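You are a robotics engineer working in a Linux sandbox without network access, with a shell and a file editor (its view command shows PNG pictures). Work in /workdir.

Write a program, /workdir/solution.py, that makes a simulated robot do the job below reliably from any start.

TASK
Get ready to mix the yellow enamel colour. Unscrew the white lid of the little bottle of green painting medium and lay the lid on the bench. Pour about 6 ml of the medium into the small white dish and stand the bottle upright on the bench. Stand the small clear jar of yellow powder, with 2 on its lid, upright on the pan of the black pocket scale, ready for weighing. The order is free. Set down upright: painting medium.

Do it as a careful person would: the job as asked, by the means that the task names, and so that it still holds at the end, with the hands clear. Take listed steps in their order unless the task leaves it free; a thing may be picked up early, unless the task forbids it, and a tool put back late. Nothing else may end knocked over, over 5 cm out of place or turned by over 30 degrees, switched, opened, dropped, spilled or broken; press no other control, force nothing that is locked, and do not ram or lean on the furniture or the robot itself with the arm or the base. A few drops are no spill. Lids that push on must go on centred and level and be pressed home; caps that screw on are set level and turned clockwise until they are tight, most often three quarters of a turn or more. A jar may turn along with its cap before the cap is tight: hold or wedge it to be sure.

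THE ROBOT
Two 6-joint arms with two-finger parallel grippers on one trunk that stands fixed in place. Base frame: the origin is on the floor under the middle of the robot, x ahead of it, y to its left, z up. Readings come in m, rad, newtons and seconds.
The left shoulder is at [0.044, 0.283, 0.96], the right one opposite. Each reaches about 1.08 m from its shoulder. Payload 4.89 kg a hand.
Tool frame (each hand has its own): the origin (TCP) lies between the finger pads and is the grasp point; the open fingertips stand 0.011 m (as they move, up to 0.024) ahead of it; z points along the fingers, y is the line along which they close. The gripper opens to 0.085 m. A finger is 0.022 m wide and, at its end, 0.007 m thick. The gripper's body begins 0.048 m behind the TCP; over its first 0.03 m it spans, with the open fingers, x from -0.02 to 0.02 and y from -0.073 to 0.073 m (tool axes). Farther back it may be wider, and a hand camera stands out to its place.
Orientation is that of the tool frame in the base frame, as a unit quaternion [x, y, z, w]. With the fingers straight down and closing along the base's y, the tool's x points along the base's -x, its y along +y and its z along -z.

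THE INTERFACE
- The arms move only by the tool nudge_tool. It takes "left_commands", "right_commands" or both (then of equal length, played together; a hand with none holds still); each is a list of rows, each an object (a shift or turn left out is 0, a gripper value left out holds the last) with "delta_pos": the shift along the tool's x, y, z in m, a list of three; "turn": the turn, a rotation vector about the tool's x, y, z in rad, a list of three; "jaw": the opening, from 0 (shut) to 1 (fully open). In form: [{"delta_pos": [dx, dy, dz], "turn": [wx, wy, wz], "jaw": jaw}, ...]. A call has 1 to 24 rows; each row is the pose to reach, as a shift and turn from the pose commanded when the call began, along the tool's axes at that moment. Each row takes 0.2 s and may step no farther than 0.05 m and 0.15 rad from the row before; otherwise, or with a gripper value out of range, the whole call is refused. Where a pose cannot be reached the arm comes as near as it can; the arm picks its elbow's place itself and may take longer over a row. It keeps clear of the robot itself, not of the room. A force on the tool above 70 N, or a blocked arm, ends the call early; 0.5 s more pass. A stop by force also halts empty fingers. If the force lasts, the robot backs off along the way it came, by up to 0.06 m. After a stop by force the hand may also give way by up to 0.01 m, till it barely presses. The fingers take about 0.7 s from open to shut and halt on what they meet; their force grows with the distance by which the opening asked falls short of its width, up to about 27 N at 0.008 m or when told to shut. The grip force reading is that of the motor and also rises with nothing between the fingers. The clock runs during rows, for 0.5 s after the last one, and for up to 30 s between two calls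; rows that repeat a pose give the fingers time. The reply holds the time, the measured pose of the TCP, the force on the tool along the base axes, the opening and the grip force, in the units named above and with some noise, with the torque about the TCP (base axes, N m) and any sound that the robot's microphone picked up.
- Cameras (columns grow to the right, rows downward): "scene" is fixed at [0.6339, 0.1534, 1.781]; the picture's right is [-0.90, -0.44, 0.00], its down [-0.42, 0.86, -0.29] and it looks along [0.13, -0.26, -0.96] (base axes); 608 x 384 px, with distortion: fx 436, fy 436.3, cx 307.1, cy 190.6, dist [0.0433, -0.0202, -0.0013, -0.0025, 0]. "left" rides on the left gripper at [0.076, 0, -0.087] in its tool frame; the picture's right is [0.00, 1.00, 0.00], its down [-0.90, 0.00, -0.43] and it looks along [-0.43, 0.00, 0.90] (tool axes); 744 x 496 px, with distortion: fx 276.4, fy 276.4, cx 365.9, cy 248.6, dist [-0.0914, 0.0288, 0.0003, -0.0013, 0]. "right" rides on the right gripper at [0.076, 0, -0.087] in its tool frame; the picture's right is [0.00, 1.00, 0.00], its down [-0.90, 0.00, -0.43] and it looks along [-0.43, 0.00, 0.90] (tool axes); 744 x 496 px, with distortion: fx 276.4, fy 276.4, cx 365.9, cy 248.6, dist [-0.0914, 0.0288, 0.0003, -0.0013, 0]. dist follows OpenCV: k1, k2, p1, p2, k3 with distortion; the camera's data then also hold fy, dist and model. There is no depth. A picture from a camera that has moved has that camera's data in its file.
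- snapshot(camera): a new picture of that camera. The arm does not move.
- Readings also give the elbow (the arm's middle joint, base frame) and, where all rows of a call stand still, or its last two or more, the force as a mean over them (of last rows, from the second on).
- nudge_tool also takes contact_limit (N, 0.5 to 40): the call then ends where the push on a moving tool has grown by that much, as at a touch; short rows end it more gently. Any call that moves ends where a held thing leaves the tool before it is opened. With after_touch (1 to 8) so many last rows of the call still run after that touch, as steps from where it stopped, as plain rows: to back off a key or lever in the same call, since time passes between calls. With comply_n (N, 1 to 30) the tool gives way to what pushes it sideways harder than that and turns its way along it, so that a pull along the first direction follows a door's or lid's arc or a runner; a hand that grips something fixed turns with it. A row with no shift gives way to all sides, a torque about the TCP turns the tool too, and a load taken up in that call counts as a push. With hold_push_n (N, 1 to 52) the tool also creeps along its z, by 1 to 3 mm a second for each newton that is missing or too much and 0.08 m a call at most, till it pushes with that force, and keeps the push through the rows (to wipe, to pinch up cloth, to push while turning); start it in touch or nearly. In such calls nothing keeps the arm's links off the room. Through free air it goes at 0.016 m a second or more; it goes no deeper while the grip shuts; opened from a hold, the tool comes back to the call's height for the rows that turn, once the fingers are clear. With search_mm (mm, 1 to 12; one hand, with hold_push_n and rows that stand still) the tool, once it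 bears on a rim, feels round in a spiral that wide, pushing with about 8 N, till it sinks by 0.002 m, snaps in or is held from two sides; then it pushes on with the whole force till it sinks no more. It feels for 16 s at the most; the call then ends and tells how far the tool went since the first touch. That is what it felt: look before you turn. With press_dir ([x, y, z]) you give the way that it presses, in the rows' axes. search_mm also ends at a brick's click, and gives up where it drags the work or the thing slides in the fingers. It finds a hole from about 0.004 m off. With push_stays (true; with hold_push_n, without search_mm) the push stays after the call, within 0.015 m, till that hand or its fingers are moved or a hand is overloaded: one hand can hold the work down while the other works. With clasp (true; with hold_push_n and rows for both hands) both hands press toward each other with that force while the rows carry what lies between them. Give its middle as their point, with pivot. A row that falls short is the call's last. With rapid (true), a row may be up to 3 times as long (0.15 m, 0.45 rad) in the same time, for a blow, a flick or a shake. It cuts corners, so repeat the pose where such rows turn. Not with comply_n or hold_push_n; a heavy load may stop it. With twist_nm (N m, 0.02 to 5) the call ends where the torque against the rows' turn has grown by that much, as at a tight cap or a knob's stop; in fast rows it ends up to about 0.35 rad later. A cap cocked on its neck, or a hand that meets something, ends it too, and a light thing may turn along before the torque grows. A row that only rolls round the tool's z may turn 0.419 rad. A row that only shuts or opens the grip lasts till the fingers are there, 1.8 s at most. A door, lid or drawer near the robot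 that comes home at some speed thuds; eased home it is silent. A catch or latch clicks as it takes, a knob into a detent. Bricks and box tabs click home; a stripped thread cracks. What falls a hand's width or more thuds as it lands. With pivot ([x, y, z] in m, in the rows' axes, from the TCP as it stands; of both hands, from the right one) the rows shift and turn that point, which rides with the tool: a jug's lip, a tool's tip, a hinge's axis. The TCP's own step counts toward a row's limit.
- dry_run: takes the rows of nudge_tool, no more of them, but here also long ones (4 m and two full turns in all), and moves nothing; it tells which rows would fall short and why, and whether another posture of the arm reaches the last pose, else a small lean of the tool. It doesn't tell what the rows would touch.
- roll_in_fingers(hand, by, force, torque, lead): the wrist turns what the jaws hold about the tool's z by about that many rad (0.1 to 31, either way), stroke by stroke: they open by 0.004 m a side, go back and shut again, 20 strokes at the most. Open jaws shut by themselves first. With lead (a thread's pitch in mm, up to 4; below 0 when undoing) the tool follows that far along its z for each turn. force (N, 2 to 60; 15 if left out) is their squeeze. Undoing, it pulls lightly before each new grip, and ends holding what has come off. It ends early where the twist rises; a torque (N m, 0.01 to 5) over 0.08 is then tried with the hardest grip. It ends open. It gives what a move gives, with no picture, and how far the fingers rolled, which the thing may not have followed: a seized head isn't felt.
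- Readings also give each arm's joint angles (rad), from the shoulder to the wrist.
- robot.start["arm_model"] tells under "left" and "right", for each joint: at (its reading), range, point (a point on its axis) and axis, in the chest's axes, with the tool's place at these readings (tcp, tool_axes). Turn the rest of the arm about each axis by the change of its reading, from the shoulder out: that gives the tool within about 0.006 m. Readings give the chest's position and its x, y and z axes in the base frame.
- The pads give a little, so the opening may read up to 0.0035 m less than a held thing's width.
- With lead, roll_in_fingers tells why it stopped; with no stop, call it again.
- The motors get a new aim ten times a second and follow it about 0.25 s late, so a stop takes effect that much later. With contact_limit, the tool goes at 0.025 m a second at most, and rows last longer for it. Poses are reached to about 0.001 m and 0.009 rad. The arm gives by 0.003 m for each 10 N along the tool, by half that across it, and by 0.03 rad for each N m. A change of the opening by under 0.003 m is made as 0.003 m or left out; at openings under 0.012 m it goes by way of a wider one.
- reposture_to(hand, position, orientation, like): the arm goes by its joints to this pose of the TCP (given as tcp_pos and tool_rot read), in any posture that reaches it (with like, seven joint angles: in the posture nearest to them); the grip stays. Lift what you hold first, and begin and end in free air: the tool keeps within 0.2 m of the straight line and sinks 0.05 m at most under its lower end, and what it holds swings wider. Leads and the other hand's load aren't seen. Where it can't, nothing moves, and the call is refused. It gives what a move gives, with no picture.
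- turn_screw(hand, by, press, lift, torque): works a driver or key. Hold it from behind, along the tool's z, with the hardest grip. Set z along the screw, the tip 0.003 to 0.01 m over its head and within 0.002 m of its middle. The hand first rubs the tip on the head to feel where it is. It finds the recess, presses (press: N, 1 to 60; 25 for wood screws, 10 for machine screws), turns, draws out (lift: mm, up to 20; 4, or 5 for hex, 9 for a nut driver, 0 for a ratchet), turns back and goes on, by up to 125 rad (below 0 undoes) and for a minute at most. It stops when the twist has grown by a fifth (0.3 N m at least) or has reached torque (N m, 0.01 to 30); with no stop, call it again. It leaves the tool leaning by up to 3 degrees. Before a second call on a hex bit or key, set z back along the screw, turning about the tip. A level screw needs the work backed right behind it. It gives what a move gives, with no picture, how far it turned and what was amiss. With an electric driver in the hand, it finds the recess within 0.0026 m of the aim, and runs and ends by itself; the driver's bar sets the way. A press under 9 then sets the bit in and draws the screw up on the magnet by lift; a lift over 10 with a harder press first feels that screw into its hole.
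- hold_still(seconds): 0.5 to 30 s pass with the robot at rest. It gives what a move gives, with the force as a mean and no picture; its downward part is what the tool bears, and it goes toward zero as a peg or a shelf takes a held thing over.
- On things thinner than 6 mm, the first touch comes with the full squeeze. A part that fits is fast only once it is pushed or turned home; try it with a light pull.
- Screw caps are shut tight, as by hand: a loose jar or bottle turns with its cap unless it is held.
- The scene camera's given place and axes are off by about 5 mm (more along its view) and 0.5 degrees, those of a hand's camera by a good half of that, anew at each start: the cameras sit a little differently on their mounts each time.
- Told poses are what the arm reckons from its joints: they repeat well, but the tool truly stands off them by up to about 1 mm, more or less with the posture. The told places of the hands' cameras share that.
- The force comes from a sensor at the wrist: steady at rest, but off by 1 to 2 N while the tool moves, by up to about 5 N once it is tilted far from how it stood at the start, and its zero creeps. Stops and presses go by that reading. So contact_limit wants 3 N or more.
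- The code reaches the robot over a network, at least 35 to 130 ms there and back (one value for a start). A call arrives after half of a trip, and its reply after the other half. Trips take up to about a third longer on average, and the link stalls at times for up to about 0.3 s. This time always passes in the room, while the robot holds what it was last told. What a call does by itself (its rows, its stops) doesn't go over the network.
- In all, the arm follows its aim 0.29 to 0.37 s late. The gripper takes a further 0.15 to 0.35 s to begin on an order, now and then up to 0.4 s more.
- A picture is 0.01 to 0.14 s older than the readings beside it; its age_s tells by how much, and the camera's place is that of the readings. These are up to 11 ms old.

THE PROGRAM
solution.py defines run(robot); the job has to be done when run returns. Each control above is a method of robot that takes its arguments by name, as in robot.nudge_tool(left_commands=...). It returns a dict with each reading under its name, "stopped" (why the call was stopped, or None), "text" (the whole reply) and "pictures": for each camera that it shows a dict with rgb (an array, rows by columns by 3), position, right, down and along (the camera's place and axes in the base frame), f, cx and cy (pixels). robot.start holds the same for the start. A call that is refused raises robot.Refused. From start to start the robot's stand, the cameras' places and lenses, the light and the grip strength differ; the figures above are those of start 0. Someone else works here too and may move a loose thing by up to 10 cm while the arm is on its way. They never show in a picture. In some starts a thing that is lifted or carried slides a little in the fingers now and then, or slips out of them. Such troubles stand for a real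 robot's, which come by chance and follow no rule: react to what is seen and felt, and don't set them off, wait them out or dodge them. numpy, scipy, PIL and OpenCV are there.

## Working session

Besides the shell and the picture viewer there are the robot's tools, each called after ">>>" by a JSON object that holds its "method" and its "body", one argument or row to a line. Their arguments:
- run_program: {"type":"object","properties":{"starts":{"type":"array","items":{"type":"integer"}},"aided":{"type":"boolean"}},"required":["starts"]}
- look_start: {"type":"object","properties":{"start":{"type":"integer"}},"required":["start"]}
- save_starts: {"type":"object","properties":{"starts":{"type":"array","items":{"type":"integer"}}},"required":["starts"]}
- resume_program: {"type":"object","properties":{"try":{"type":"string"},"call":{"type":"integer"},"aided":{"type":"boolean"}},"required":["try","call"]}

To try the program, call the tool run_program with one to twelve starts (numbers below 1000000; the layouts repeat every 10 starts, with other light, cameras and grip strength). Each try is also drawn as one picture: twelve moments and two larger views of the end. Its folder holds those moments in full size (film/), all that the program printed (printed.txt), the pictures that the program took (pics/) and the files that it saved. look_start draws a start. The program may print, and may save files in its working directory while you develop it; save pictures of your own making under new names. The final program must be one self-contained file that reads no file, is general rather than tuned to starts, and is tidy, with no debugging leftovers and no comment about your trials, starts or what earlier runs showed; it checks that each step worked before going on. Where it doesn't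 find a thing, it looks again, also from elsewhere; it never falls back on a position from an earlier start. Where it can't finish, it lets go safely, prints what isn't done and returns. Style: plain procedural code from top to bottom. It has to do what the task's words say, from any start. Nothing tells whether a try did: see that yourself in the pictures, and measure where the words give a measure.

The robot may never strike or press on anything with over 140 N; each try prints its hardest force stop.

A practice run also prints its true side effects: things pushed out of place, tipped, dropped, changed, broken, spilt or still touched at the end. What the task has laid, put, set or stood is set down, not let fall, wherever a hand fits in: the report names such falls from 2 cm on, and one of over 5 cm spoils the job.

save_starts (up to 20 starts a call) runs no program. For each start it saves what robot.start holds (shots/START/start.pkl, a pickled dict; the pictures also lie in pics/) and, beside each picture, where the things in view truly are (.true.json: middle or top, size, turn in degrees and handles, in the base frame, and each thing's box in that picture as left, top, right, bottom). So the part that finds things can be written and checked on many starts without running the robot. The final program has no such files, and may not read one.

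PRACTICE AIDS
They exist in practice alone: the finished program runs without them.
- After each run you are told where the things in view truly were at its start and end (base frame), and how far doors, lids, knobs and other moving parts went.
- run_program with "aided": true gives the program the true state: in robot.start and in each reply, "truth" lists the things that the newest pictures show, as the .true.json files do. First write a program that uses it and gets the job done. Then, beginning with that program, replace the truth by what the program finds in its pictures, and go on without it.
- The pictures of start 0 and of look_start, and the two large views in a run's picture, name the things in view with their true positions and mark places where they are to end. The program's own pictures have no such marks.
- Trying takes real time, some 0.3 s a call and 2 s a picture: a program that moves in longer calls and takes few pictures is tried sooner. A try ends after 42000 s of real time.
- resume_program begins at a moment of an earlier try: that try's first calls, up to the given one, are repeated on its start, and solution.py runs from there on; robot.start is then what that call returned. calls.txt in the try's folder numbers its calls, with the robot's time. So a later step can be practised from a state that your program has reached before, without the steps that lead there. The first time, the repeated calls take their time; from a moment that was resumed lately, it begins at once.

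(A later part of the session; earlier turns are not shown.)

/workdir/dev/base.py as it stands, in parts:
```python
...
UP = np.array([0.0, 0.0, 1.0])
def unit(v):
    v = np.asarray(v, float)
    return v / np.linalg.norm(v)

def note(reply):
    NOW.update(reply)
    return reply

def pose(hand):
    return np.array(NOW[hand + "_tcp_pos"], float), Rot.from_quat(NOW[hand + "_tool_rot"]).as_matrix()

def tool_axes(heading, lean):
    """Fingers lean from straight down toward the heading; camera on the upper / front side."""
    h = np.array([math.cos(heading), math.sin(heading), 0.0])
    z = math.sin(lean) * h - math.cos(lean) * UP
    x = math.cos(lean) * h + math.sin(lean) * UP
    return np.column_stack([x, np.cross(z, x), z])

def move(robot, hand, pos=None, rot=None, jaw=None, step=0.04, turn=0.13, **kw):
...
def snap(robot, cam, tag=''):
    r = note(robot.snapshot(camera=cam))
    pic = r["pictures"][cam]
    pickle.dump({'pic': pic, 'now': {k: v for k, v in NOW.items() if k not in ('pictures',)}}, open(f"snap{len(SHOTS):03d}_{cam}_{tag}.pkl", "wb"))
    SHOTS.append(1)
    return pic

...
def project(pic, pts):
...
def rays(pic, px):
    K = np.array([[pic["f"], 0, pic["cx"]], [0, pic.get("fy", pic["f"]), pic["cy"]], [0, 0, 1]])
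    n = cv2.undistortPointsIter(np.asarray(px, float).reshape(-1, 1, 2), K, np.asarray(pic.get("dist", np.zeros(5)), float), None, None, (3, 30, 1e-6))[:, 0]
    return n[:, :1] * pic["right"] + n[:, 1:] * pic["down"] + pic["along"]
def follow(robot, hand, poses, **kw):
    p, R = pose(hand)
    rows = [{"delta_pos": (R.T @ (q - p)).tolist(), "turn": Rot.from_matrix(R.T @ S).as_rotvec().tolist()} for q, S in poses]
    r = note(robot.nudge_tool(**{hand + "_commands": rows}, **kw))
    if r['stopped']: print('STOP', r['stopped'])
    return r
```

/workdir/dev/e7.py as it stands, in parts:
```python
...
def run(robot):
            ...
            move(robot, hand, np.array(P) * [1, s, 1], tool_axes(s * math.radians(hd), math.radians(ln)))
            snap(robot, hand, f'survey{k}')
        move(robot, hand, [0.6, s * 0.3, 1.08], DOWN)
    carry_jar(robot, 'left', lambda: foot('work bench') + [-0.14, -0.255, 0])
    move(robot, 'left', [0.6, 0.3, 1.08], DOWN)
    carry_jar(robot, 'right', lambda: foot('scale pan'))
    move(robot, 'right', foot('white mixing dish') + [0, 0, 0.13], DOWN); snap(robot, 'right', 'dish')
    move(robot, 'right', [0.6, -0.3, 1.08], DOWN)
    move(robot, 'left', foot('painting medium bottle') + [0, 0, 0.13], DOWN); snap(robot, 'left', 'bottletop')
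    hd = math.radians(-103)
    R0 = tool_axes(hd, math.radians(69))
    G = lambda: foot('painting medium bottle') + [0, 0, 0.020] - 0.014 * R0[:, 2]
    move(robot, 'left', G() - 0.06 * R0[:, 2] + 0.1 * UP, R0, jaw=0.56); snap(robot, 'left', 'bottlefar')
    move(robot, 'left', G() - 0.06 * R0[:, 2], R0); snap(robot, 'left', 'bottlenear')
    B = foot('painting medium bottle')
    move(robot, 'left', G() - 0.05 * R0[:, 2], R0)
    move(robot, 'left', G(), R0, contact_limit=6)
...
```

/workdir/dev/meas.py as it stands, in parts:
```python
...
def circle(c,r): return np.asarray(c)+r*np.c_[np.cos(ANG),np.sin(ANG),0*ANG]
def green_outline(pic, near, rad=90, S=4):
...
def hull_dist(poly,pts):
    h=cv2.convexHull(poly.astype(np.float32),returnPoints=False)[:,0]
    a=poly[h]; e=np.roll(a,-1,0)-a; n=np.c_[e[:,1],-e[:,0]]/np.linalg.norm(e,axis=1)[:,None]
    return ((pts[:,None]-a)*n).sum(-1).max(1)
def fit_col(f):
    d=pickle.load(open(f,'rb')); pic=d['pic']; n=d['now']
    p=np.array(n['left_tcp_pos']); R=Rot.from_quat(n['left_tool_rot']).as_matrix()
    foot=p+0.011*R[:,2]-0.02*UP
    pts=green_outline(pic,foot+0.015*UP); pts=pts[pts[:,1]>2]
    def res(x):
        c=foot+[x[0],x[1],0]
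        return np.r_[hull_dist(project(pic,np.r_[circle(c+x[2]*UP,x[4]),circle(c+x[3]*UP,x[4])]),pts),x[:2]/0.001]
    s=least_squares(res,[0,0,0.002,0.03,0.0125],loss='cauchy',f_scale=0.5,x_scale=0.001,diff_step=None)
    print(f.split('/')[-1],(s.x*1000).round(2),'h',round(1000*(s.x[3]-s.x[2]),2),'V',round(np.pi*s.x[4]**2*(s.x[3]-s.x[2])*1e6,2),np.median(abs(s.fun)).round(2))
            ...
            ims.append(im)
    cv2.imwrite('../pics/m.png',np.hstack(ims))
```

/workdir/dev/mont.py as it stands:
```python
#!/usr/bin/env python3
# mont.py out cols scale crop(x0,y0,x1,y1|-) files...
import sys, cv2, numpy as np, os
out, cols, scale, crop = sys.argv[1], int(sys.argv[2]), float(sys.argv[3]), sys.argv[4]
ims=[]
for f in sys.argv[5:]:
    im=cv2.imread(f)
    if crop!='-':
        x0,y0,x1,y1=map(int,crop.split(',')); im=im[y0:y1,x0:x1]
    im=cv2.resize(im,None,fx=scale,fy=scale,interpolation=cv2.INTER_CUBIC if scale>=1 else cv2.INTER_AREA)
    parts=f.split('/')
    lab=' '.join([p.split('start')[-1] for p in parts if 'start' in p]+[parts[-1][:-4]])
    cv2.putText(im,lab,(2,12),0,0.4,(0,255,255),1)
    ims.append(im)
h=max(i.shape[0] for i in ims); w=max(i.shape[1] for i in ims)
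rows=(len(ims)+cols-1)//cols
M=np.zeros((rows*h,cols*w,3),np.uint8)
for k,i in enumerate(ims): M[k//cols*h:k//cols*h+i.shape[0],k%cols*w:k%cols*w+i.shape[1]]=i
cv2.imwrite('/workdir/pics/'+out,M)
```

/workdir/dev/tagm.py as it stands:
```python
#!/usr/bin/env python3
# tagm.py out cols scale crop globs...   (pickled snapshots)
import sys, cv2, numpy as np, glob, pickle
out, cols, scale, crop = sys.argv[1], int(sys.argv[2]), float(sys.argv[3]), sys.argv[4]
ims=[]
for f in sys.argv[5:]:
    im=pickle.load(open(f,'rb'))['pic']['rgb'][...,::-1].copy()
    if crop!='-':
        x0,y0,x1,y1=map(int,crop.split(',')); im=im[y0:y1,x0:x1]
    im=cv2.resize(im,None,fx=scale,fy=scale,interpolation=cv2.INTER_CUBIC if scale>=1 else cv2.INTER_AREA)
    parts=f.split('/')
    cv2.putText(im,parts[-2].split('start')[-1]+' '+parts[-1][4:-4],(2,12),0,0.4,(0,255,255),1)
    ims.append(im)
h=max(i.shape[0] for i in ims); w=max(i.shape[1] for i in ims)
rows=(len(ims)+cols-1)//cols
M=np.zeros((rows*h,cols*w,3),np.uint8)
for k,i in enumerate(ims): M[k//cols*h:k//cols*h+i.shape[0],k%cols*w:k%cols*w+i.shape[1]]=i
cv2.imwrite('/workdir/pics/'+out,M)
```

View /workdir/pics/m.png

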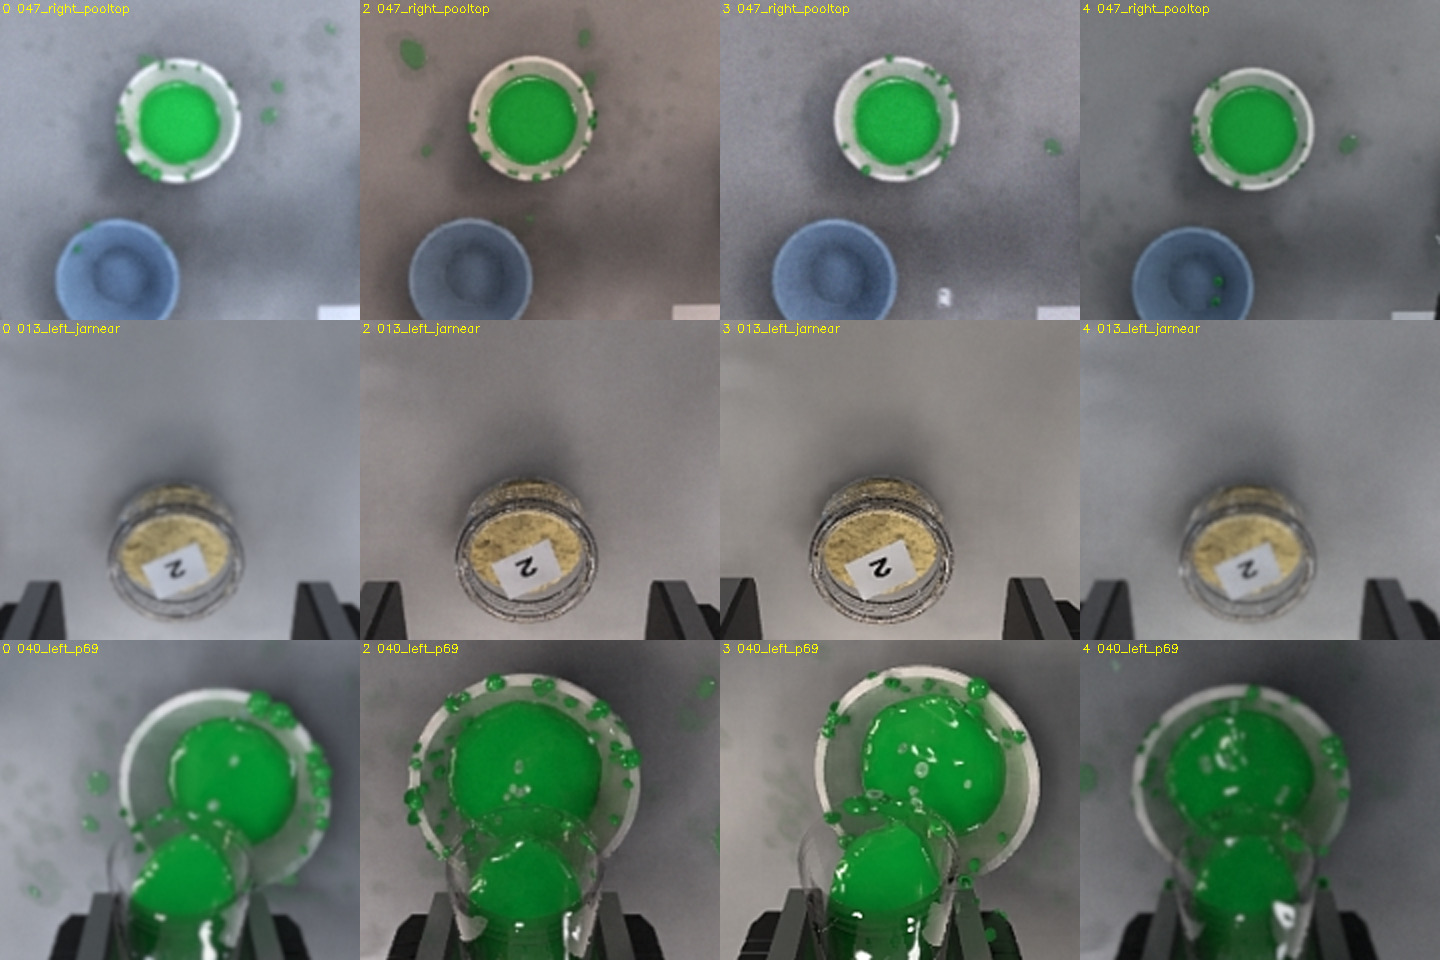

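```bash
cd /workdir/dev; cat > cal.py <<'EOF'
from meas import *
import itertools
def load(f): return pickle.load(open(f,'rb'))
def mounted(pic, fix):
    axes = np.column_stack([pic["right"], pic["down"], pic["along"]])
    turned = axes @ Rot.from_rotvec(fix[3:]).as_matrix()
    return dict(pic, position=pic["position"] + axes @ fix[:3], right=turned[:, 0], down=turned[:, 1], along=turned[:, 2])
def crossing(a, pa, b, pb):
    u, v = rays(a, pa), rays(b, pb)
    n = np.cross(u, v); nn = (n * n).sum(1)
    base = b["position"] - a["position"]
    s = (np.cross(base, v) * n).sum(1) / nn
    t = (np.cross(base, u) * n).sum(1) / nn
    return a["position"] + s[:, None] * u, n @ base / np.sqrt(nn), np.hypot(s, t), np.minimum(s,t)
def calibrate(pics, verbose=True):
    sift = cv2.SIFT_create(contrastThreshold=0.02, enable_precise_upscale=True)
    feats = []
    for pic in pics:
        g = cv2.normalize(cv2.cvtColor(pic["rgb"], cv2.COLOR_RGB2GRAY), None, 0, 255, cv2.NORM_MINMAX)
        k, d = sift.detectAndCompute(g, None)
        keep = [i for i, p in enumerate(k) if p.size < 12]
        feats.append((np.array([k[i].pt for i in keep]), d[keep]))
    pairs = []
    for i, j in itertools.combinations(range(len(pics)), 2):
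        m = [(a.queryIdx, a.trainIdx) for a, b in cv2.BFMatcher().knnMatch(feats[i][1], feats[j][1], 2) if a.distance < 0.8 * b.distance]
        if not m: continue
        m = np.array(m); pa, pb = feats[i][0][m[:, 0]], feats[j][0][m[:, 1]]
        P, miss, dist, near = crossing(pics[i], pa, pics[j], pb)
        ok = (abs(miss) < 0.015) & (near > 0.14) & (dist < 0.7)
        if ok.sum(): pairs.append((i, pa[ok], j, pb[ok]))
    def res(fix, full=False):
        ps = [mounted(p, fix) for p in pics]
        out = [crossing(ps[i], pa, ps[j], pb) for i, pa, j, pb in pairs]
        if full: return np.vstack([o[0] for o in out])
        return np.concatenate([o[1] / o[2] * 276 for o in out] + [fix / [0.01, 0.01, 0.01, 0.02, 0.02, 0.02]])
    x = np.zeros(6)
    for fs in (2, 0.3):
        s = least_squares(res, x, loss='cauchy', f_scale=fs, x_scale=0.003); x = s.x
    P = res(x, True)[abs(s.fun[:-6]) < 0.5]
    if verbose: print(len(s.fun), len(P), (x * 1000).round(1), np.median(abs(s.fun)).round(2), np.histogram(P[:, 2], np.arange(0.793, 0.824, 0.002))[0])
    return x
if __name__ == '__main__':
    FIX = {}
    for s in (0, 2, 3, 4):
        for h in ('left', 'right'):
            pics = [load(f)['pic'] for f in sorted(glob.glob(f'../runs/008_start{s}/*{h}_survey*'))]
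            print(s, h); FIX[s, h] = calibrate(pics); calibrate(pics[:5])
    pickle.dump(FIX, open('fix.pkl', 'wb'))
EOF
time python3 cal.py; cd ..; dev/tagm.py m.png 3 0.6 - runs/008_start0/*survey*
```

```text
0 left
945 653 [-0.5 -0.3 -2.  -4.9 -3.3 -1.9] 0.22 [ 8 17 14 46 41 40 25 17 23 33 38 73 99 62 44]
779 572 [-0.6 -0.1 -1.7 -4.  -3.2 -1.5] 0.18 [ 5 17 15 38 28 36 18 15 26 23 47 67 98 42 27]
0 right
910 541 [-2.3  1.3 -1.3 -4.8 -1.1  5.5] 0.34 [22 25 38 65 50 43 30 15 21 18 18 18 29 28 11]
806 495 [-2.2  1.5 -1.5 -4.7 -1.5  6.7] 0.32 [16 26 38 54 37 37 24 25 11 15 21 13 31 20 10]
2 left
921 671 [1.3 1.3 4.4 0.1 5.2 0.4] 0.19 [  1   4  11  25  23  29  18  21  15  25  24  34  84 212  63]
758 571 [1.3 1.3 4.6 0.3 5.2 0.7] 0.17 [  0   3  11  18  17  27  17  16  16  26  20  32  75 155  55]
2 right
1090 741 [ 0.1  1.3  0.1 -1.8  3.   4.9] 0.21 [ 13  34  76 139  85  42  46   7  18  18  34  17  42  64  28]
911 641 [-0.1  1.1  0.5 -1.8  3.5  3.8] 0.19 [ 14  30  59 112  64  47  27   9  21  12  21  31  38  55  28]
3 left
533 358 [ 2.7  2.8  5.7  5.9 -0.7  2.5] 0.19 [ 1  9  6  9 23 29 13 13  9  8 11 16 44 91 39]
456 318 [ 2.7  2.6  5.6  5.3 -0.7  2.2] 0.18 [ 3  4  4  9 22 27 13  8 12  5 10 15 30 85 30]
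3 right
958 572 [-0.4  1.1  1.4 -5.2 -5.8  2.3] 0.33 [ 3 18 32 71 59 44 38 23 22 13 23 22 23 42 35]
827 518 [-0.5  0.9  1.6 -5.3 -5.7  1.9] 0.28 [ 4 18 40 59 57 37 23 30 15 11 14 28 25 40 20]
4 left
1096 776 [ 1.6  0.6 -2.7 -4.2  2.1  4.8] 0.22 [  2   2  10  14  38  33  36  30  36  26  25  55  89 160 103]
909 681 [ 1.6  0.5 -2.4 -4.2  1.8  5.5] 0.18 [  1   4  11   6  32  29  31  29  29  25  22  47  64 143 110]
4 right
1331 991 [ 0.1 -1.9 -4.9  0.8  3.9  7.5] 0.18 [ 20  41  74 194 112  74  39  34  25  18  25  17  48 111  51]
1189 920 [ 0.  -2.1 -4.6  0.6  4.2  6.7] 0.16 [ 23  29  87 168 116  67  36  33  24  20  15  19  30  97  59]
real	0m9.084s
user	0m12.058s
sys	0m0.826s
```

View /workdir/pics/m.png

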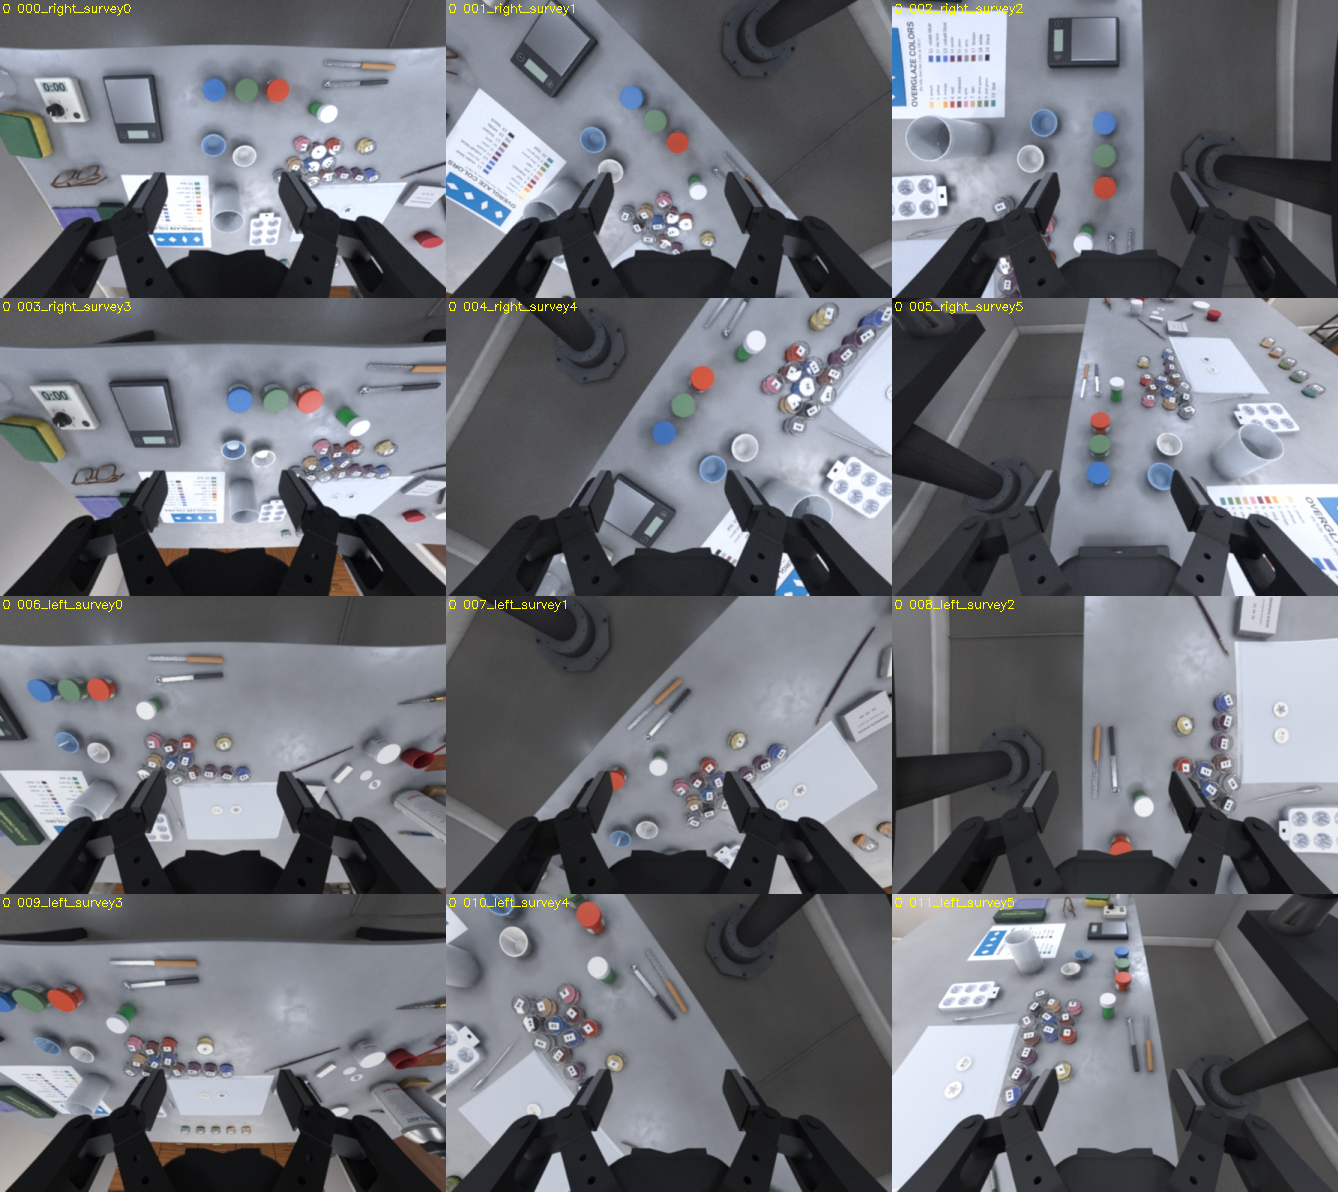

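```bash
cd /workdir/dev; cat > geo.py <<'EOF'
from cal import *
from scipy.ndimage import map_coordinates, gaussian_filter1d
FIX=pickle.load(open('fix.pkl','rb'))
def get(run,s,h,tag):
    d=load(sorted(glob.glob(f'../runs/{run}_start{s}/*{h}_{tag}.pkl'))[0]); return mounted(d['pic'],FIX[s,h]), d['now']
def samp(pic,img,P):
    px=project(pic,P); return map_coordinates(img,[px[...,1],px[...,0]],order=1,mode='nearest')
DIRS=np.c_[np.cos(ANG),np.sin(ANG),0*ANG]
def edge_pts(pic,img,c,r,w,sign=-1):
    rr=np.arange(r-w,r+w,0.0001)
    prof=samp(pic,img,c+rr[None,:,None]*DIRS[:,None])
    g=sign*gaussian_filter1d(prof,5,axis=1,order=1)
    return project(pic,c+rr[g.argmax(1)][:,None]*DIRS)
def gray(p): return p['rgb'].astype(float).mean(2)
def green(p):
    im=p['rgb'].astype(float); return im[...,1]-0.5*(im[...,0]+im[...,2])
def fit_circle(pics,f,c,r,w,fixz=False):
    for it in range(2):
        E=[edge_pts(p,f(p),c,r,w) for p in pics]
        def res(x):
            out=[]
            for p,e in zip(pics,E):
                d=rays(p,e); P=p['position']+d*((x[2]-p['position'][2])/d[:,2])[:,None]
                out.append(np.linalg.norm(P[:,:2]-x[:2],axis=1)-x[3])
            return np.r_[np.concatenate(out)*1000,[(x[2]-c[2])*1e5]*50 if fixz else []]
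        s=least_squares(res,np.r_[c,r],loss='cauchy',f_scale=0.3,x_scale=0.001); c,r=s.x[:3],s.x[3]; w=0.002
    return s.x
OFF={0:[0.1,0,0],1:[0,0,0],2:[0.05,0.05,0]}
def off(s): return np.array(OFF[s%10%3])
if __name__=='__main__':
  ims=[]
  for s in (0,2,3,4):
    D=np.array([0.75,-0.11,0.8])+off(s); B=np.array([0.65,0.03,0.8])+off(s)
    ps=[get('008',s,'right',t)[0] for t in ('dish','pool','pooltop','survey0','survey2','survey4')]
    rim=fit_circle(ps,gray,D+0.02*UP,0.025,0.003)
    print(s,'rim',(rim-np.r_[D,0])*1000)
    print('  pool',(fit_circle(ps[1:3],green,D+0.011*UP,0.018,0.004)-np.r_[D,0])*1000)
    print('  lid',(fit_circle([get('008',s,'left',t)[0] for t in ('survey1','survey2')],gray,B+0.052*UP,0.016,0.003)-np.r_[B,0])*1000)
    rr=np.arange(0.008,0.028,0.001)
    for z in (0.002,):
        g=np.linspace(-0.03,0.03,301); X,Y=np.meshgrid(g,g)
        for p in (ps[0],get('008',s,'right','p30')[0]):
            im=np.stack([samp(p,p['rgb'][...,k].astype(float),rim[:3]+np.stack([X,Y,0*X+z-0.02],-1)) for k in (2,1,0)],-1)
            im=cv2.normalize(im,None,0,255,cv2.NORM_MINMAX).astype(np.uint8)
            for a in ANG[::4]: cv2.circle(im,(int(round(150+5*12.5*np.cos(a))),int(round(150+5*12.5*np.sin(a)))),1,(0,0,255),-1)
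            ims.append(im[40:260,40:260])
    for t in ('before','after'):
        pic,n=get('008',s,'right',t)
        p=np.array(n['left_tcp_pos']); R=Rot.from_quat(n['left_tool_rot']).as_matrix()
        foot=p+0.014*R[:,2]-0.02*UP
        pts=green_outline(pic,foot+0.015*UP)
        def res(x):
            c=foot+[x[0],x[1],0]
            return np.r_[hull_dist(project(pic,np.r_[circle(c+x[2]*UP,x[4]),circle(c+x[3]*UP,x[4])]),pts),x[:2]/0.001]
        q=least_squares(res,[0,0,0.002,0.036 if t=='before' else 0.022,0.0125],loss='cauchy',f_scale=0.5,x_scale=0.001)
        print('  ',t,q.x*1000, foot, [t['centre'] for t in n['truth'] if t['name']=='painting medium bottle'])
  cv2.imwrite('../pics/m.png',np.hstack(ims))
EOF
python3 geo.py; cd ..; dev/tagm.py m2.png 8 2 360,100,470,260 runs/008_start*/*right_{before,after}*; dev/mont.py m.png 1 1 - pics/m.png pics/m2.png
```

```text
0 rim [ 0.2281 -0.0031 19.8032 25.1616]
  pool [ 0.8123  1.0047 10.4882 17.4368]
  lid [ 0.9495 -1.1913 49.1503 15.8759]
   before [ 0.3115 -0.0443  1.4331 35.5817 12.1302] [0.7501 0.0301 0.8707] [[0.75, 0.03, 0.895]]
   after [-0.1192  0.0226  0.9913 21.5234 11.7951] [0.7502 0.0301 0.8702] [[0.75, 0.03, 0.895]]
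2 rim [ 1.2487  1.1258 19.2637 25.0504]
  pool [ 1.1222  1.1548 12.323  18.6756]
  lid [ 0.7352  0.531  51.5395 15.8493]
   before [ 0.6104 -0.0417  2.3245 36.6588 12.0434] [0.6989 0.0805 0.8697] [[0.699, 0.081, 0.895]]
   after [ 0.7757 -0.04    0.7293 21.0659 11.1396] [0.699  0.0802 0.87  ] [[0.699, 0.08, 0.895]]
3 rim [ 0.0136  0.5128 19.6683 24.986 ]
  pool [ 0.0841  1.101  12.5655 18.1062]
  lid [ 0.5923 -0.7178 51.5693 15.5864]
   before [ 0.0374 -0.0068  2.4425 36.6429 12.0377] [0.7497 0.0294 0.8695] [[0.75, 0.029, 0.895]]
   after [ 0.059  -0.0107  1.8197 22.2025 11.3203] [0.7499 0.0303 0.8693] [[0.75, 0.03, 0.895]]
4 rim [ 0.7033  0.8794 20.3301 25.0446]
  pool [ 0.8099  1.0499 13.461  18.6406]
  lid [ 0.4605  0.3031 54.4369 15.7756]
   before [ 0.6031 -0.0447  1.7304 36.192  12.2657] [0.6498 0.0301 0.8701] [[0.65, 0.03, 0.895]]
   after [ 0.3722 -0.043   0.7599 20.8263 11.4165] [0.6499 0.0306 0.8696] [[0.65, 0.03, 0.894]]
```

View /workdir/pics/m.png

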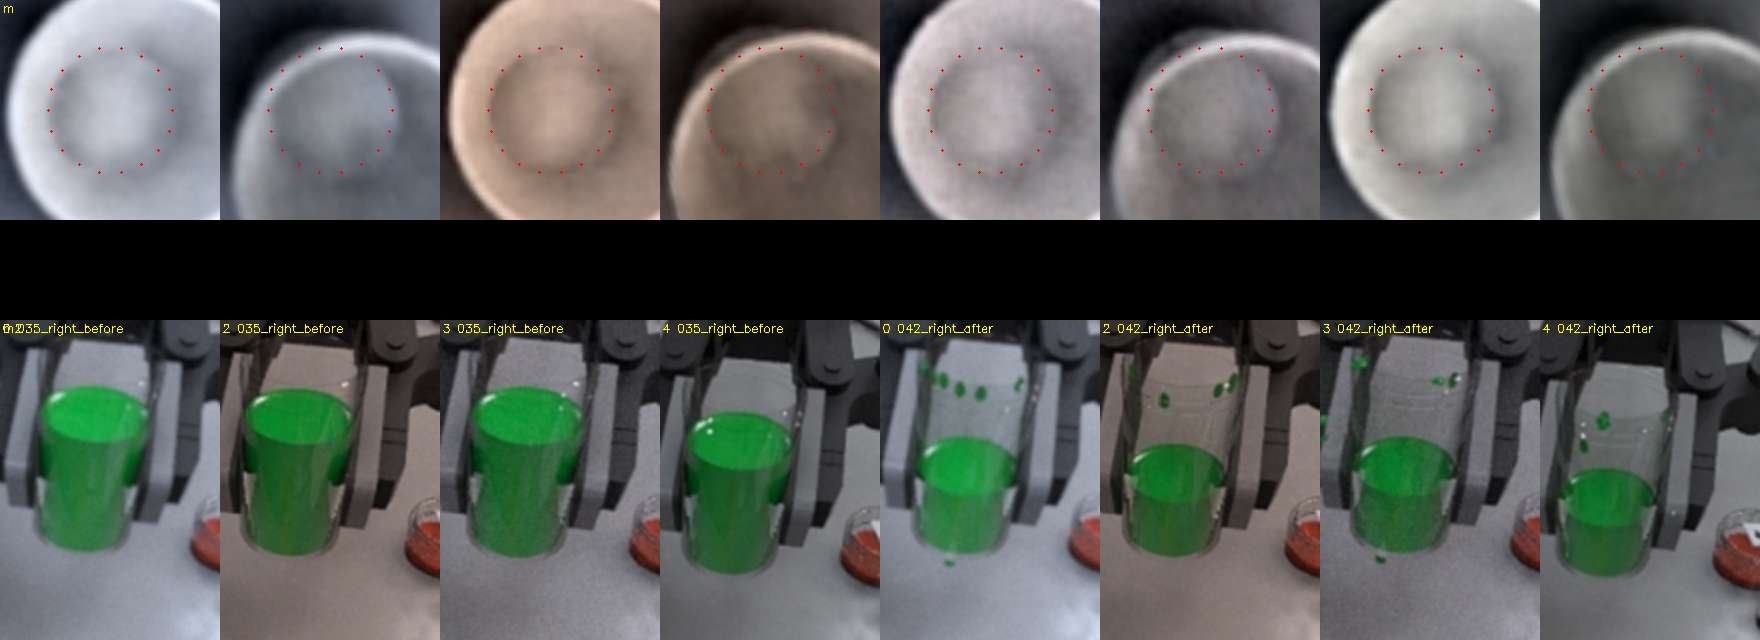

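```bash
cd /workdir; grep -n hold_still runs/008_start*/calls.txt; cd dev; cat > e8.py <<'EOF'
def run(robot):
    note(robot.start)
    p, R0 = pose('left')
    foot = p + 0.014 * R0[:, 2] - 0.02 * UP
    move(robot, 'left', p + 0.08 * UP, R0, step=0.01); foot = foot + 0.08 * UP
    R = tool_axes(math.radians(77), math.radians(85))
    h = np.array([math.cos(math.radians(77)), math.sin(math.radians(77)), 0])
    move(robot, 'right', foot - 0.11 * h + 0.04 * UP - R @ [0.076, 0, -0.087], R, contact_limit=8)
    for z, d in ((0.036, 0.06), (0.05, 0.06), (0.002, 0.06)):
        move(robot, 'right', foot - d * h + z * UP - R @ [0.076, 0, -0.087], R, contact_limit=8)
        note(robot.hold_still(seconds=1.5))
        snap(robot, 'right', f'close{int(z*1000)}')
    move(robot, 'right', foot - 0.25 * h + 0.06 * UP - R @ [0.076, 0, -0.087], R)
    ax = np.cross(UP, -h)
    move(robot, 'left', p + 0.02 * UP, Rot.from_rotvec(ax * math.radians(125)).as_matrix() @ R0, turn=0.06)
    note(robot.hold_still(seconds=5))
    snap(robot, 'left', 'empty')
    print('END' + '.' * 2000)
EOF
cat base.py e8.py > ../solution.py
```

```text
runs/008_start0/calls.txt:122:122 183.2 s hold_still
runs/008_start0/calls.txt:140:140 210.6 s hold_still
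runs/008_start2/calls.txt:122:122 185.4 s hold_still
runs/008_start2/calls.txt:140:140 214.5 s hold_still
runs/008_start3/calls.txt:122:122 190.5 s hold_still
runs/008_start3/calls.txt:140:140 219.5 s hold_still
runs/008_start4/calls.txt:122:122 180.9 s hold_still
runs/008_start4/calls.txt:140:140 209.6 s hold_still
```

>>> {"method": "resume_program", "body": {
  "try": "008_start2",
  "call": 122,
  "aided": true
}}

```text
start 2: the program ran to its end; ended at 222 s after 16 calls; force stops 0; side effects: medium tipped; spilled 17 ml or g; scale was pushed out of place; medium is still touched; something was spilt; picture: runs/009_start2/film.png
truly, at the start (base frame, m): painting medium bottle middle [0.7, 0.08, 0.825], turned -90.0 degrees; white mixing dish middle [0.8, -0.06, 0.81], turned -90.0 degrees; work bench top [0.88, 0.25, 0.8], turned -90.0 degrees; yellow powder jar middle [0.781, 0.217, 0.809], turned -90.0 degrees; scale pan top [0.685, -0.28, 0.819], turned -90.0 degrees; sky blue paint pot lid middle [0.665, -0.122, 0.827], turned -90.0 degrees; leaf green paint pot lid middle [0.665, -0.066, 0.827], turned -90.0 degrees; sky blue paint pot middle [0.665, -0.122, 0.815], turned -90.0 degrees; leaf green paint pot middle [0.665, -0.066, 0.815], turned -90.0 degrees; red paint pot lid middle [0.665, -0.01, 0.827], turned -90.0 degrees; red paint pot middle [0.665, -0.01, 0.815], turned -90.0 degrees; mixing spatula middle [0.618, 0.148, 0.804], turned -92.0 degrees; pocket scale middle [0.705, -0.28, 0.809], turned -90.0 degrees; painting medium bottle lid middle [0.7, 0.08, 0.846], turned -90.0 degrees; powder spoon middle [0.65, 0.151, 0.803], turned -86.0 degrees; scale tare key middle [0.751, -0.248, 0.815], slid to -0.0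 (shut 0.0, open 0.002)
truly, at the end (base frame, m): painting medium bottle middle [0.703, 0.099, 0.907], turned 52.0 degrees; white mixing dish middle [0.8, -0.06, 0.81], turned -90.0 degrees; work bench top [0.88, 0.25, 0.8], turned -90.0 degrees; scale pan top [0.727, -0.246, 0.819], turned -89.0 degrees; red paint pot lid middle [0.665, -0.01, 0.827], turned -90.0 degrees; leaf green paint pot lid middle [0.665, -0.066, 0.827], turned -90.0 degrees; jar lid middle [0.777, 0.067, 0.815], turned -90.0 degrees; jar lid middle [0.791, 0.103, 0.815], turned -90.0 degrees; jar lid middle [0.781, 0.14, 0.815], turned -90.0 degrees; pink powder jar middle [0.778, 0.066, 0.809], turned -90.0 degrees; maroon powder jar middle [0.791, 0.103, 0.809], turned -90.0 degrees; red powder jar middle [0.781, 0.14, 0.809], turned -90.0 degrees; sky blue paint pot lid middle [0.665, -0.122, 0.827], turned -90.0 degrees; powder spoon middle [0.65, 0.151, 0.803], turned -86.0 degrees; jar lid middle [0.819, 0.134, 0.815], turned -90.0 degrees; jar lid middle [0.83, 0.098, 0.815], turned -90.0 degrees
truly, parts that move: scale tare key slides from 0 (shut) to 2 (open) mm: -0 at the start, -0 to -0 on the way, -0 at the end; scale power key slides from 0 (shut) to 2 (open) mm: -0 at the start, -0 to -0 on the way, -0 at the end; timer start key slides from 0 (shut) to 2 (open) mm: -0 at the start, -0 to -0 on the way, -0 at the end; timer dial turns from 0 (shut) to 300 (open) degrees: 0 at the start, 0 to 0 on the way, 0 at the end
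.9548] err [-0.0156 -0.0192  0.0864] 0.0594 [0.22, 0.99, 0.0, 1.492, 3.801, 0.449, 2.861] [3.6, -0.6, 1.6] 0.0848
STOP stopped in row 5 (right hand): the arm was blocked; the commanded pose is now the measured one
right at [ 0.6668 -0.0371  0.9525] err [0.0061 0.0479 0.0261] 0.0265 [0.026, 0.904, 0.0, 1.735, 3.873, 0.269, 2.789] [3.2, -0.2, 1.8] 0.0848
left at [0.7018 0.0928 0.9183] err [-0.0001 -0.0005  0.0036] 0.1221 [0.527, 0.826, 0.0, 1.103, 1.599, 2.374, 2.009] [-1.2, -0.7, 1.5] 0.0273
END.............................................................................................................................................................................................................................................................................................................................................................................................................................................................................................................................................................................................................................................................................................................................................................................................................................................................................................................................................................................................................................................................................................................................................................................................................................................................................................................................................................................................................................................................................................................................................................................................................................................................................................................................................................................................................................................................................................................................................................................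...................................................................................................
```

```bash
cd /workdir; head -8 runs/009_start2/printed.txt | cut -c1-200; dev/tagm.py m.png 3 2 240,0,500,380 runs/009_start2/*close*
```

```text
left at [0.7018 0.093  0.9745] err [-0.0001 -0.0003 -0.0002] 0.0028 [-0.038, 0.653, 0.0, 1.395, 1.44, 0.449, 0.913] [2.0, 0.8, -1.4] 0.0273
STOP stopped in row 4 (right hand): the arm was blocked (forearm on something outside); the commanded pose is now the measured one
right at [0.6851 0.0355 0.9162] err [-0.0071 -0.0159  0.0098] 0.1416 [0.147, 0.932, 0.0, 1.632, 3.526, 0.374, 2.543] [3.4, -0.1, 1.2] 0.0848
STOP stopped in row 1 (right hand): the arm was blocked (forearm on something outside); the commanded pose is now the measured one
right at [0.6869 0.0545 0.9347] err [-0.0166 -0.0456  0.0323] 0.0975 [0.176, 0.953, 0.0, 1.576, 3.649, 0.4, 2.69] [3.8, 0.1, 0.8] 0.0848
STOP stopped in row 2 (right hand): the arm was blocked (forearm on something outside); the commanded pose is now the measured one
right at [0.6899 0.0739 0.9499] err [-0.0136 -0.0262  0.0335] 0.0622 [0.208, 0.981, 0.0, 1.508, 3.749, 0.431, 2.819] [3.1, -0.1, 0.8] 0.0848
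STOP stopped in row 1 (right hand): the arm was blocked (forearm on something outside); the commanded pose is now the measured one
```

View /workdir/pics/m.png

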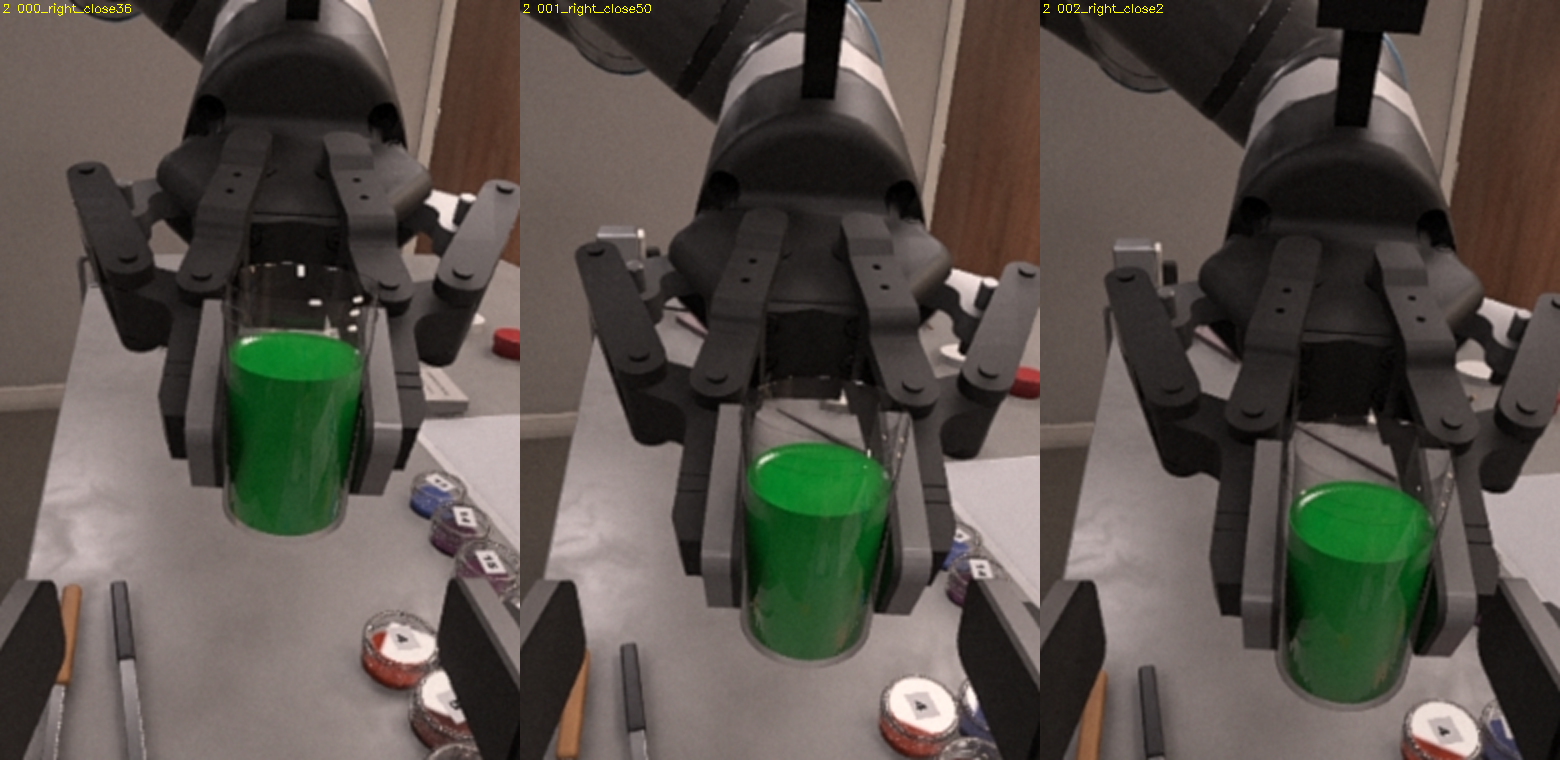

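```bash
cd /workdir/dev; cat > e9.py <<'EOF'
def run(robot):
    note(robot.start)
    T = {t['name']: t for t in robot.start['truth']}
    D = np.array(T['white mixing dish']['centre']); D[2] = 0.8
    p, R0 = pose('left'); view = pose('right')
    mouth = R0.T @ (0.014 * R0[:, 2] + 0.03 * UP)
    snap(robot, 'right', 'before')
    move(robot, 'right', D + [-0.07, -0.10, 0.08], tool_axes(math.radians(80), math.radians(50)))
    hd = math.radians(-103); hp = math.radians(-100)
    h = np.array([math.cos(hp), math.sin(hp), 0]); ax = np.cross(UP, h)
    R1 = Rot.from_rotvec(UP * (hp - hd + math.radians(DELTA))).as_matrix() @ R0
    def at(deg, lift=0):
        th = math.radians(deg)
        s = np.interp(deg, *S) / 1000
        Q = Rot.from_rotvec(ax * th).as_matrix()
        along = min(0.05, (0.025 + s) / max(math.sin(th), 1e-3))
        z = max(0.02 + along * math.cos(th) + GAP, 0.05 * math.cos(th) + 0.003)
        return D + s * h + UP * (z + lift) - Q @ (R1 @ mouth + 0.014 * h), Q @ R1
    move(robot, 'left', *at(0, 0.03), step=0.012, turn=0.05)
    follow(robot, 'left', [at(a, 0.03 * (1 - a / A0)) for a in np.linspace(0, A0, 19)[1:]])
    note(robot.hold_still(seconds=1))
    snap(robot, 'right', 'p0')
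    for k, rows in enumerate(PLAN):
        follow(robot, 'left', [at(x) for x in rows])
        snap(robot, 'right', f'p{k+1}')
    follow(robot, 'left', [at(x) for x in np.linspace(rows[-1], 35, 9)[1:]])
    follow(robot, 'left', [at(a, 0.03 * (1 - a / 35)) for a in np.linspace(35, 0, 10)[1:]])
    move(robot, 'left', p, R0, step=0.012, turn=0.05)
    move(robot, 'right', *view)
    note(robot.hold_still(seconds=1.5))
    snap(robot, 'right', 'after')
    move(robot, 'right', D + [0, -0.035, 0.055], tool_axes(math.radians(90), math.radians(25)))
    note(robot.hold_still(seconds=0.5)); snap(robot, 'right', 'pooltop')
    print('END' + '.' * 2000)
EOF
cat > pourev.py <<'EOF'
from geo import *
def level(run,s,t):
    pic,n=get(run,s,'right',t)
    p=np.array(n['left_tcp_pos']); R=Rot.from_quat(n['left_tool_rot']).as_matrix()
    foot=p+0.014*R[:,2]-0.02*UP
    h=unit((foot-pic['position'])*[1,1,0]); side=np.cross(UP,h)
    zz=np.arange(-0.008,0.046,0.0001); out=[]
    for sg in (-1,1):
        a=np.linspace(-0.5,0.5,15)
        P=foot+0.0122*(sg*np.cos(a)[:,None]*h+np.sin(a)[:,None]*side)
        prof=np.median(samp(pic,green(pic),P[:,None]+zz[:,None]*UP),0)
        out.append(zz[(-sg*gaussian_filter1d(prof,6,order=1)).argmax()])
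    return (out[1]-out[0])*1000
ims=[]
for a in sys.argv[1:]:
    run,s=a.split(':'); s=int(s)
    D=np.array([0.75,-0.11,0.8])+off(s)
    pic=get(run,s,'right','pooltop')[0]
    rim=fit_circle([pic],gray,D+0.02*UP,0.025,0.003,True)
    r=0.0175
    for it in range(3):
        r=fit_circle([pic],green,D+(0.002+(r-0.0126)/0.556)*UP,r,0.003,True)[3]*0.025/rim[3]
    hh=(r-0.0126)/0.556; V=np.pi*hh/3*(r*r+r*0.0126+0.0126**2)*1e6
    h0,h1=level(run,s,'before'),level(run,s,'after')
    print(a,f'rim {rim[3]*1000:.2f} h0 {h0:.1f} h1 {h1:.1f} poured {(h0-h1)*0.491:.2f} pool r {r*1000:.2f} V {V:.2f}  V-poured {V-(h0-h1)*0.491:.2f}')
    g=np.linspace(-0.075,0.075,376); X,Y=np.meshgrid(g,g)
    im=np.stack([samp(pic,pic['rgb'][...,k].astype(float),D+np.stack([X,-Y,0*X],-1)) for k in (2,1,0)],-1)
    im=np.clip(im/np.median(im,(0,1))*130,0,255).astype(np.uint8).copy(); cv2.putText(im,a,(2,12),0,0.4,(0,255,255),1); ims.append(im)
cv2.imwrite('../pics/m.png',np.hstack(ims[-4:]))
EOF
python3 pourev.py 008:0 008:2 008:3 008:4
(cat base.py e9.py; echo "S=([0,90],[-10,-10]); GAP=0.003; DELTA=0; A0=38; PLAN=[np.r_[np.linspace(38,66,15)[1:],[66]*5]]") > ../solution.py
```

```text
008:0 rim 24.93 h0 0.3 h1 19.8 poured -9.57 pool r 17.33 V 6.03  V-poured 15.61
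008:2 rim 24.90 h0 0.2 h1 18.4 poured -8.94 pool r 18.59 V 8.33  V-poured 17.26
008:3 rim 24.85 h0 0.3 h1 18.9 poured -9.13 pool r 18.20 V 7.58  V-poured 16.71
008:4 rim 25.01 h0 0.5 h1 18.6 poured -8.89 pool r 18.65 V 8.46  V-poured 17.35
```

>>> {"method": "resume_program", "body": {
  "try": "008_start2",
  "call": 122,
  "aided": true
}}

```text
start 2: the program ran to its end; ended at 218 s after 17 calls; force stops 0; side effects: medium is still touched; picture: runs/010_start2/film.png
truly, at the start (base frame, m): painting medium bottle middle [0.7, 0.08, 0.825], turned -90.0 degrees; white mixing dish middle [0.8, -0.06, 0.81], turned -90.0 degrees; work bench top [0.88, 0.25, 0.8], turned -90.0 degrees; yellow powder jar middle [0.781, 0.217, 0.809], turned -90.0 degrees; scale pan top [0.685, -0.28, 0.819], turned -90.0 degrees; sky blue paint pot lid middle [0.665, -0.122, 0.827], turned -90.0 degrees; leaf green paint pot lid middle [0.665, -0.066, 0.827], turned -90.0 degrees; sky blue paint pot middle [0.665, -0.122, 0.815], turned -90.0 degrees; leaf green paint pot middle [0.665, -0.066, 0.815], turned -90.0 degrees; red paint pot lid middle [0.665, -0.01, 0.827], turned -90.0 degrees; red paint pot middle [0.665, -0.01, 0.815], turned -90.0 degrees; mixing spatula middle [0.618, 0.148, 0.804], turned -92.0 degrees; pocket scale middle [0.705, -0.28, 0.809], turned -90.0 degrees; painting medium bottle lid middle [0.7, 0.08, 0.846], turned -90.0 degrees; powder spoon middle [0.65, 0.151, 0.803], turned -86.0 degrees; scale tare key middle [0.751, -0.248, 0.815], slid to -0.0 (shut 0.0, open 0.002)
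truly, at the end (base frame, m): painting medium bottle middle [0.698, 0.08, 0.895], turned -90.0 degrees; white mixing dish middle [0.8, -0.06, 0.81], turned -90.0 degrees; work bench top [0.88, 0.25, 0.8], turned -90.0 degrees; blue mixing dish middle [0.775, -0.125, 0.81], turned -90.0 degrees; jar lid middle [0.777, 0.067, 0.815], turned -90.0 degrees; jar lid middle [0.791, 0.103, 0.815], turned -90.0 degrees; pink powder jar middle [0.778, 0.066, 0.809], turned -90.0 degrees; jar lid middle [0.781, 0.14, 0.815], turned -90.0 degrees; rinse water tub middle [0.92, -0.095, 0.844], turned -90.0 degrees; red paint pot lid middle [0.665, -0.01, 0.827], turned -90.0 degrees; maroon powder jar middle [0.791, 0.103, 0.809], turned -90.0 degrees; painting medium bottle lid middle [0.725, -0.19, 0.805], turned -65.0 degrees; powder spoon middle [0.65, 0.151, 0.803], turned -86.0 degrees; red paint pot middle [0.665, -0.01, 0.815], turned -90.0 degrees; sky blue paint pot lid middle [0.665, -0.122, 0.827], turned -90.0 degrees; leaf green paint pot lid middle [0.665, -0.066, 0.827], turned -90.0 degrees
truly, parts that move: scale tare key slides from 0 (shut) to 2 (open) mm: -0 at the start, -0 to -0 on the way, -0 at the end
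0.0064 [0.11, 1.04, 0.0, 1.044, 1.901, 0.372, 1.37] [2.1, 1.8, -1.0] 0.0273
left at [0.7013 0.0932 0.8945] err [-0.0006 -0.0001 -0.0002] 0.0075 [-0.04, 0.749, 0.0, 1.463, 1.618, 0.45, 0.922] [2.5, 1.0, -0.4] 0.0273
right at [0.6815 0.0103 0.8697] err [0.0013 0.0005 0.0001] 0.0063 [0.122, 0.808, 0.0, 1.698, 2.836, 0.459, 1.943] [2.7, -0.4, 1.5] 0.0848
right at [ 0.8004 -0.0953  0.8561] err [ 0.0004 -0.0003  0.0011] 0.0043 [0.119, 0.827, 0.0, 1.213, 2.093, 1.141, 1.702] [1.2, 0.5, 0.2] 0.0848
END.............................................................................................................................................................................................................................................................................................................................................................................................................................................................................................................................................................................................................................................................................................................................................................................................................................................................................................................................................................................................................................................................................................................................................................................................................................................................................................................................................................................................................................................................................................................................................................................................................................................................................................................................................................................................................................................................................................................................................................................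...................................................................................................
```

```bash
cd /workdir/dev; (cat base.py e9.py; echo "S=([0,90],[-10,-10]); GAP=0.003; DELTA=0; A0=38; PLAN=[np.r_[np.linspace(38,66,6)[1:],[66]*7]]") > ../solution.py
```

```text
(no output)
```

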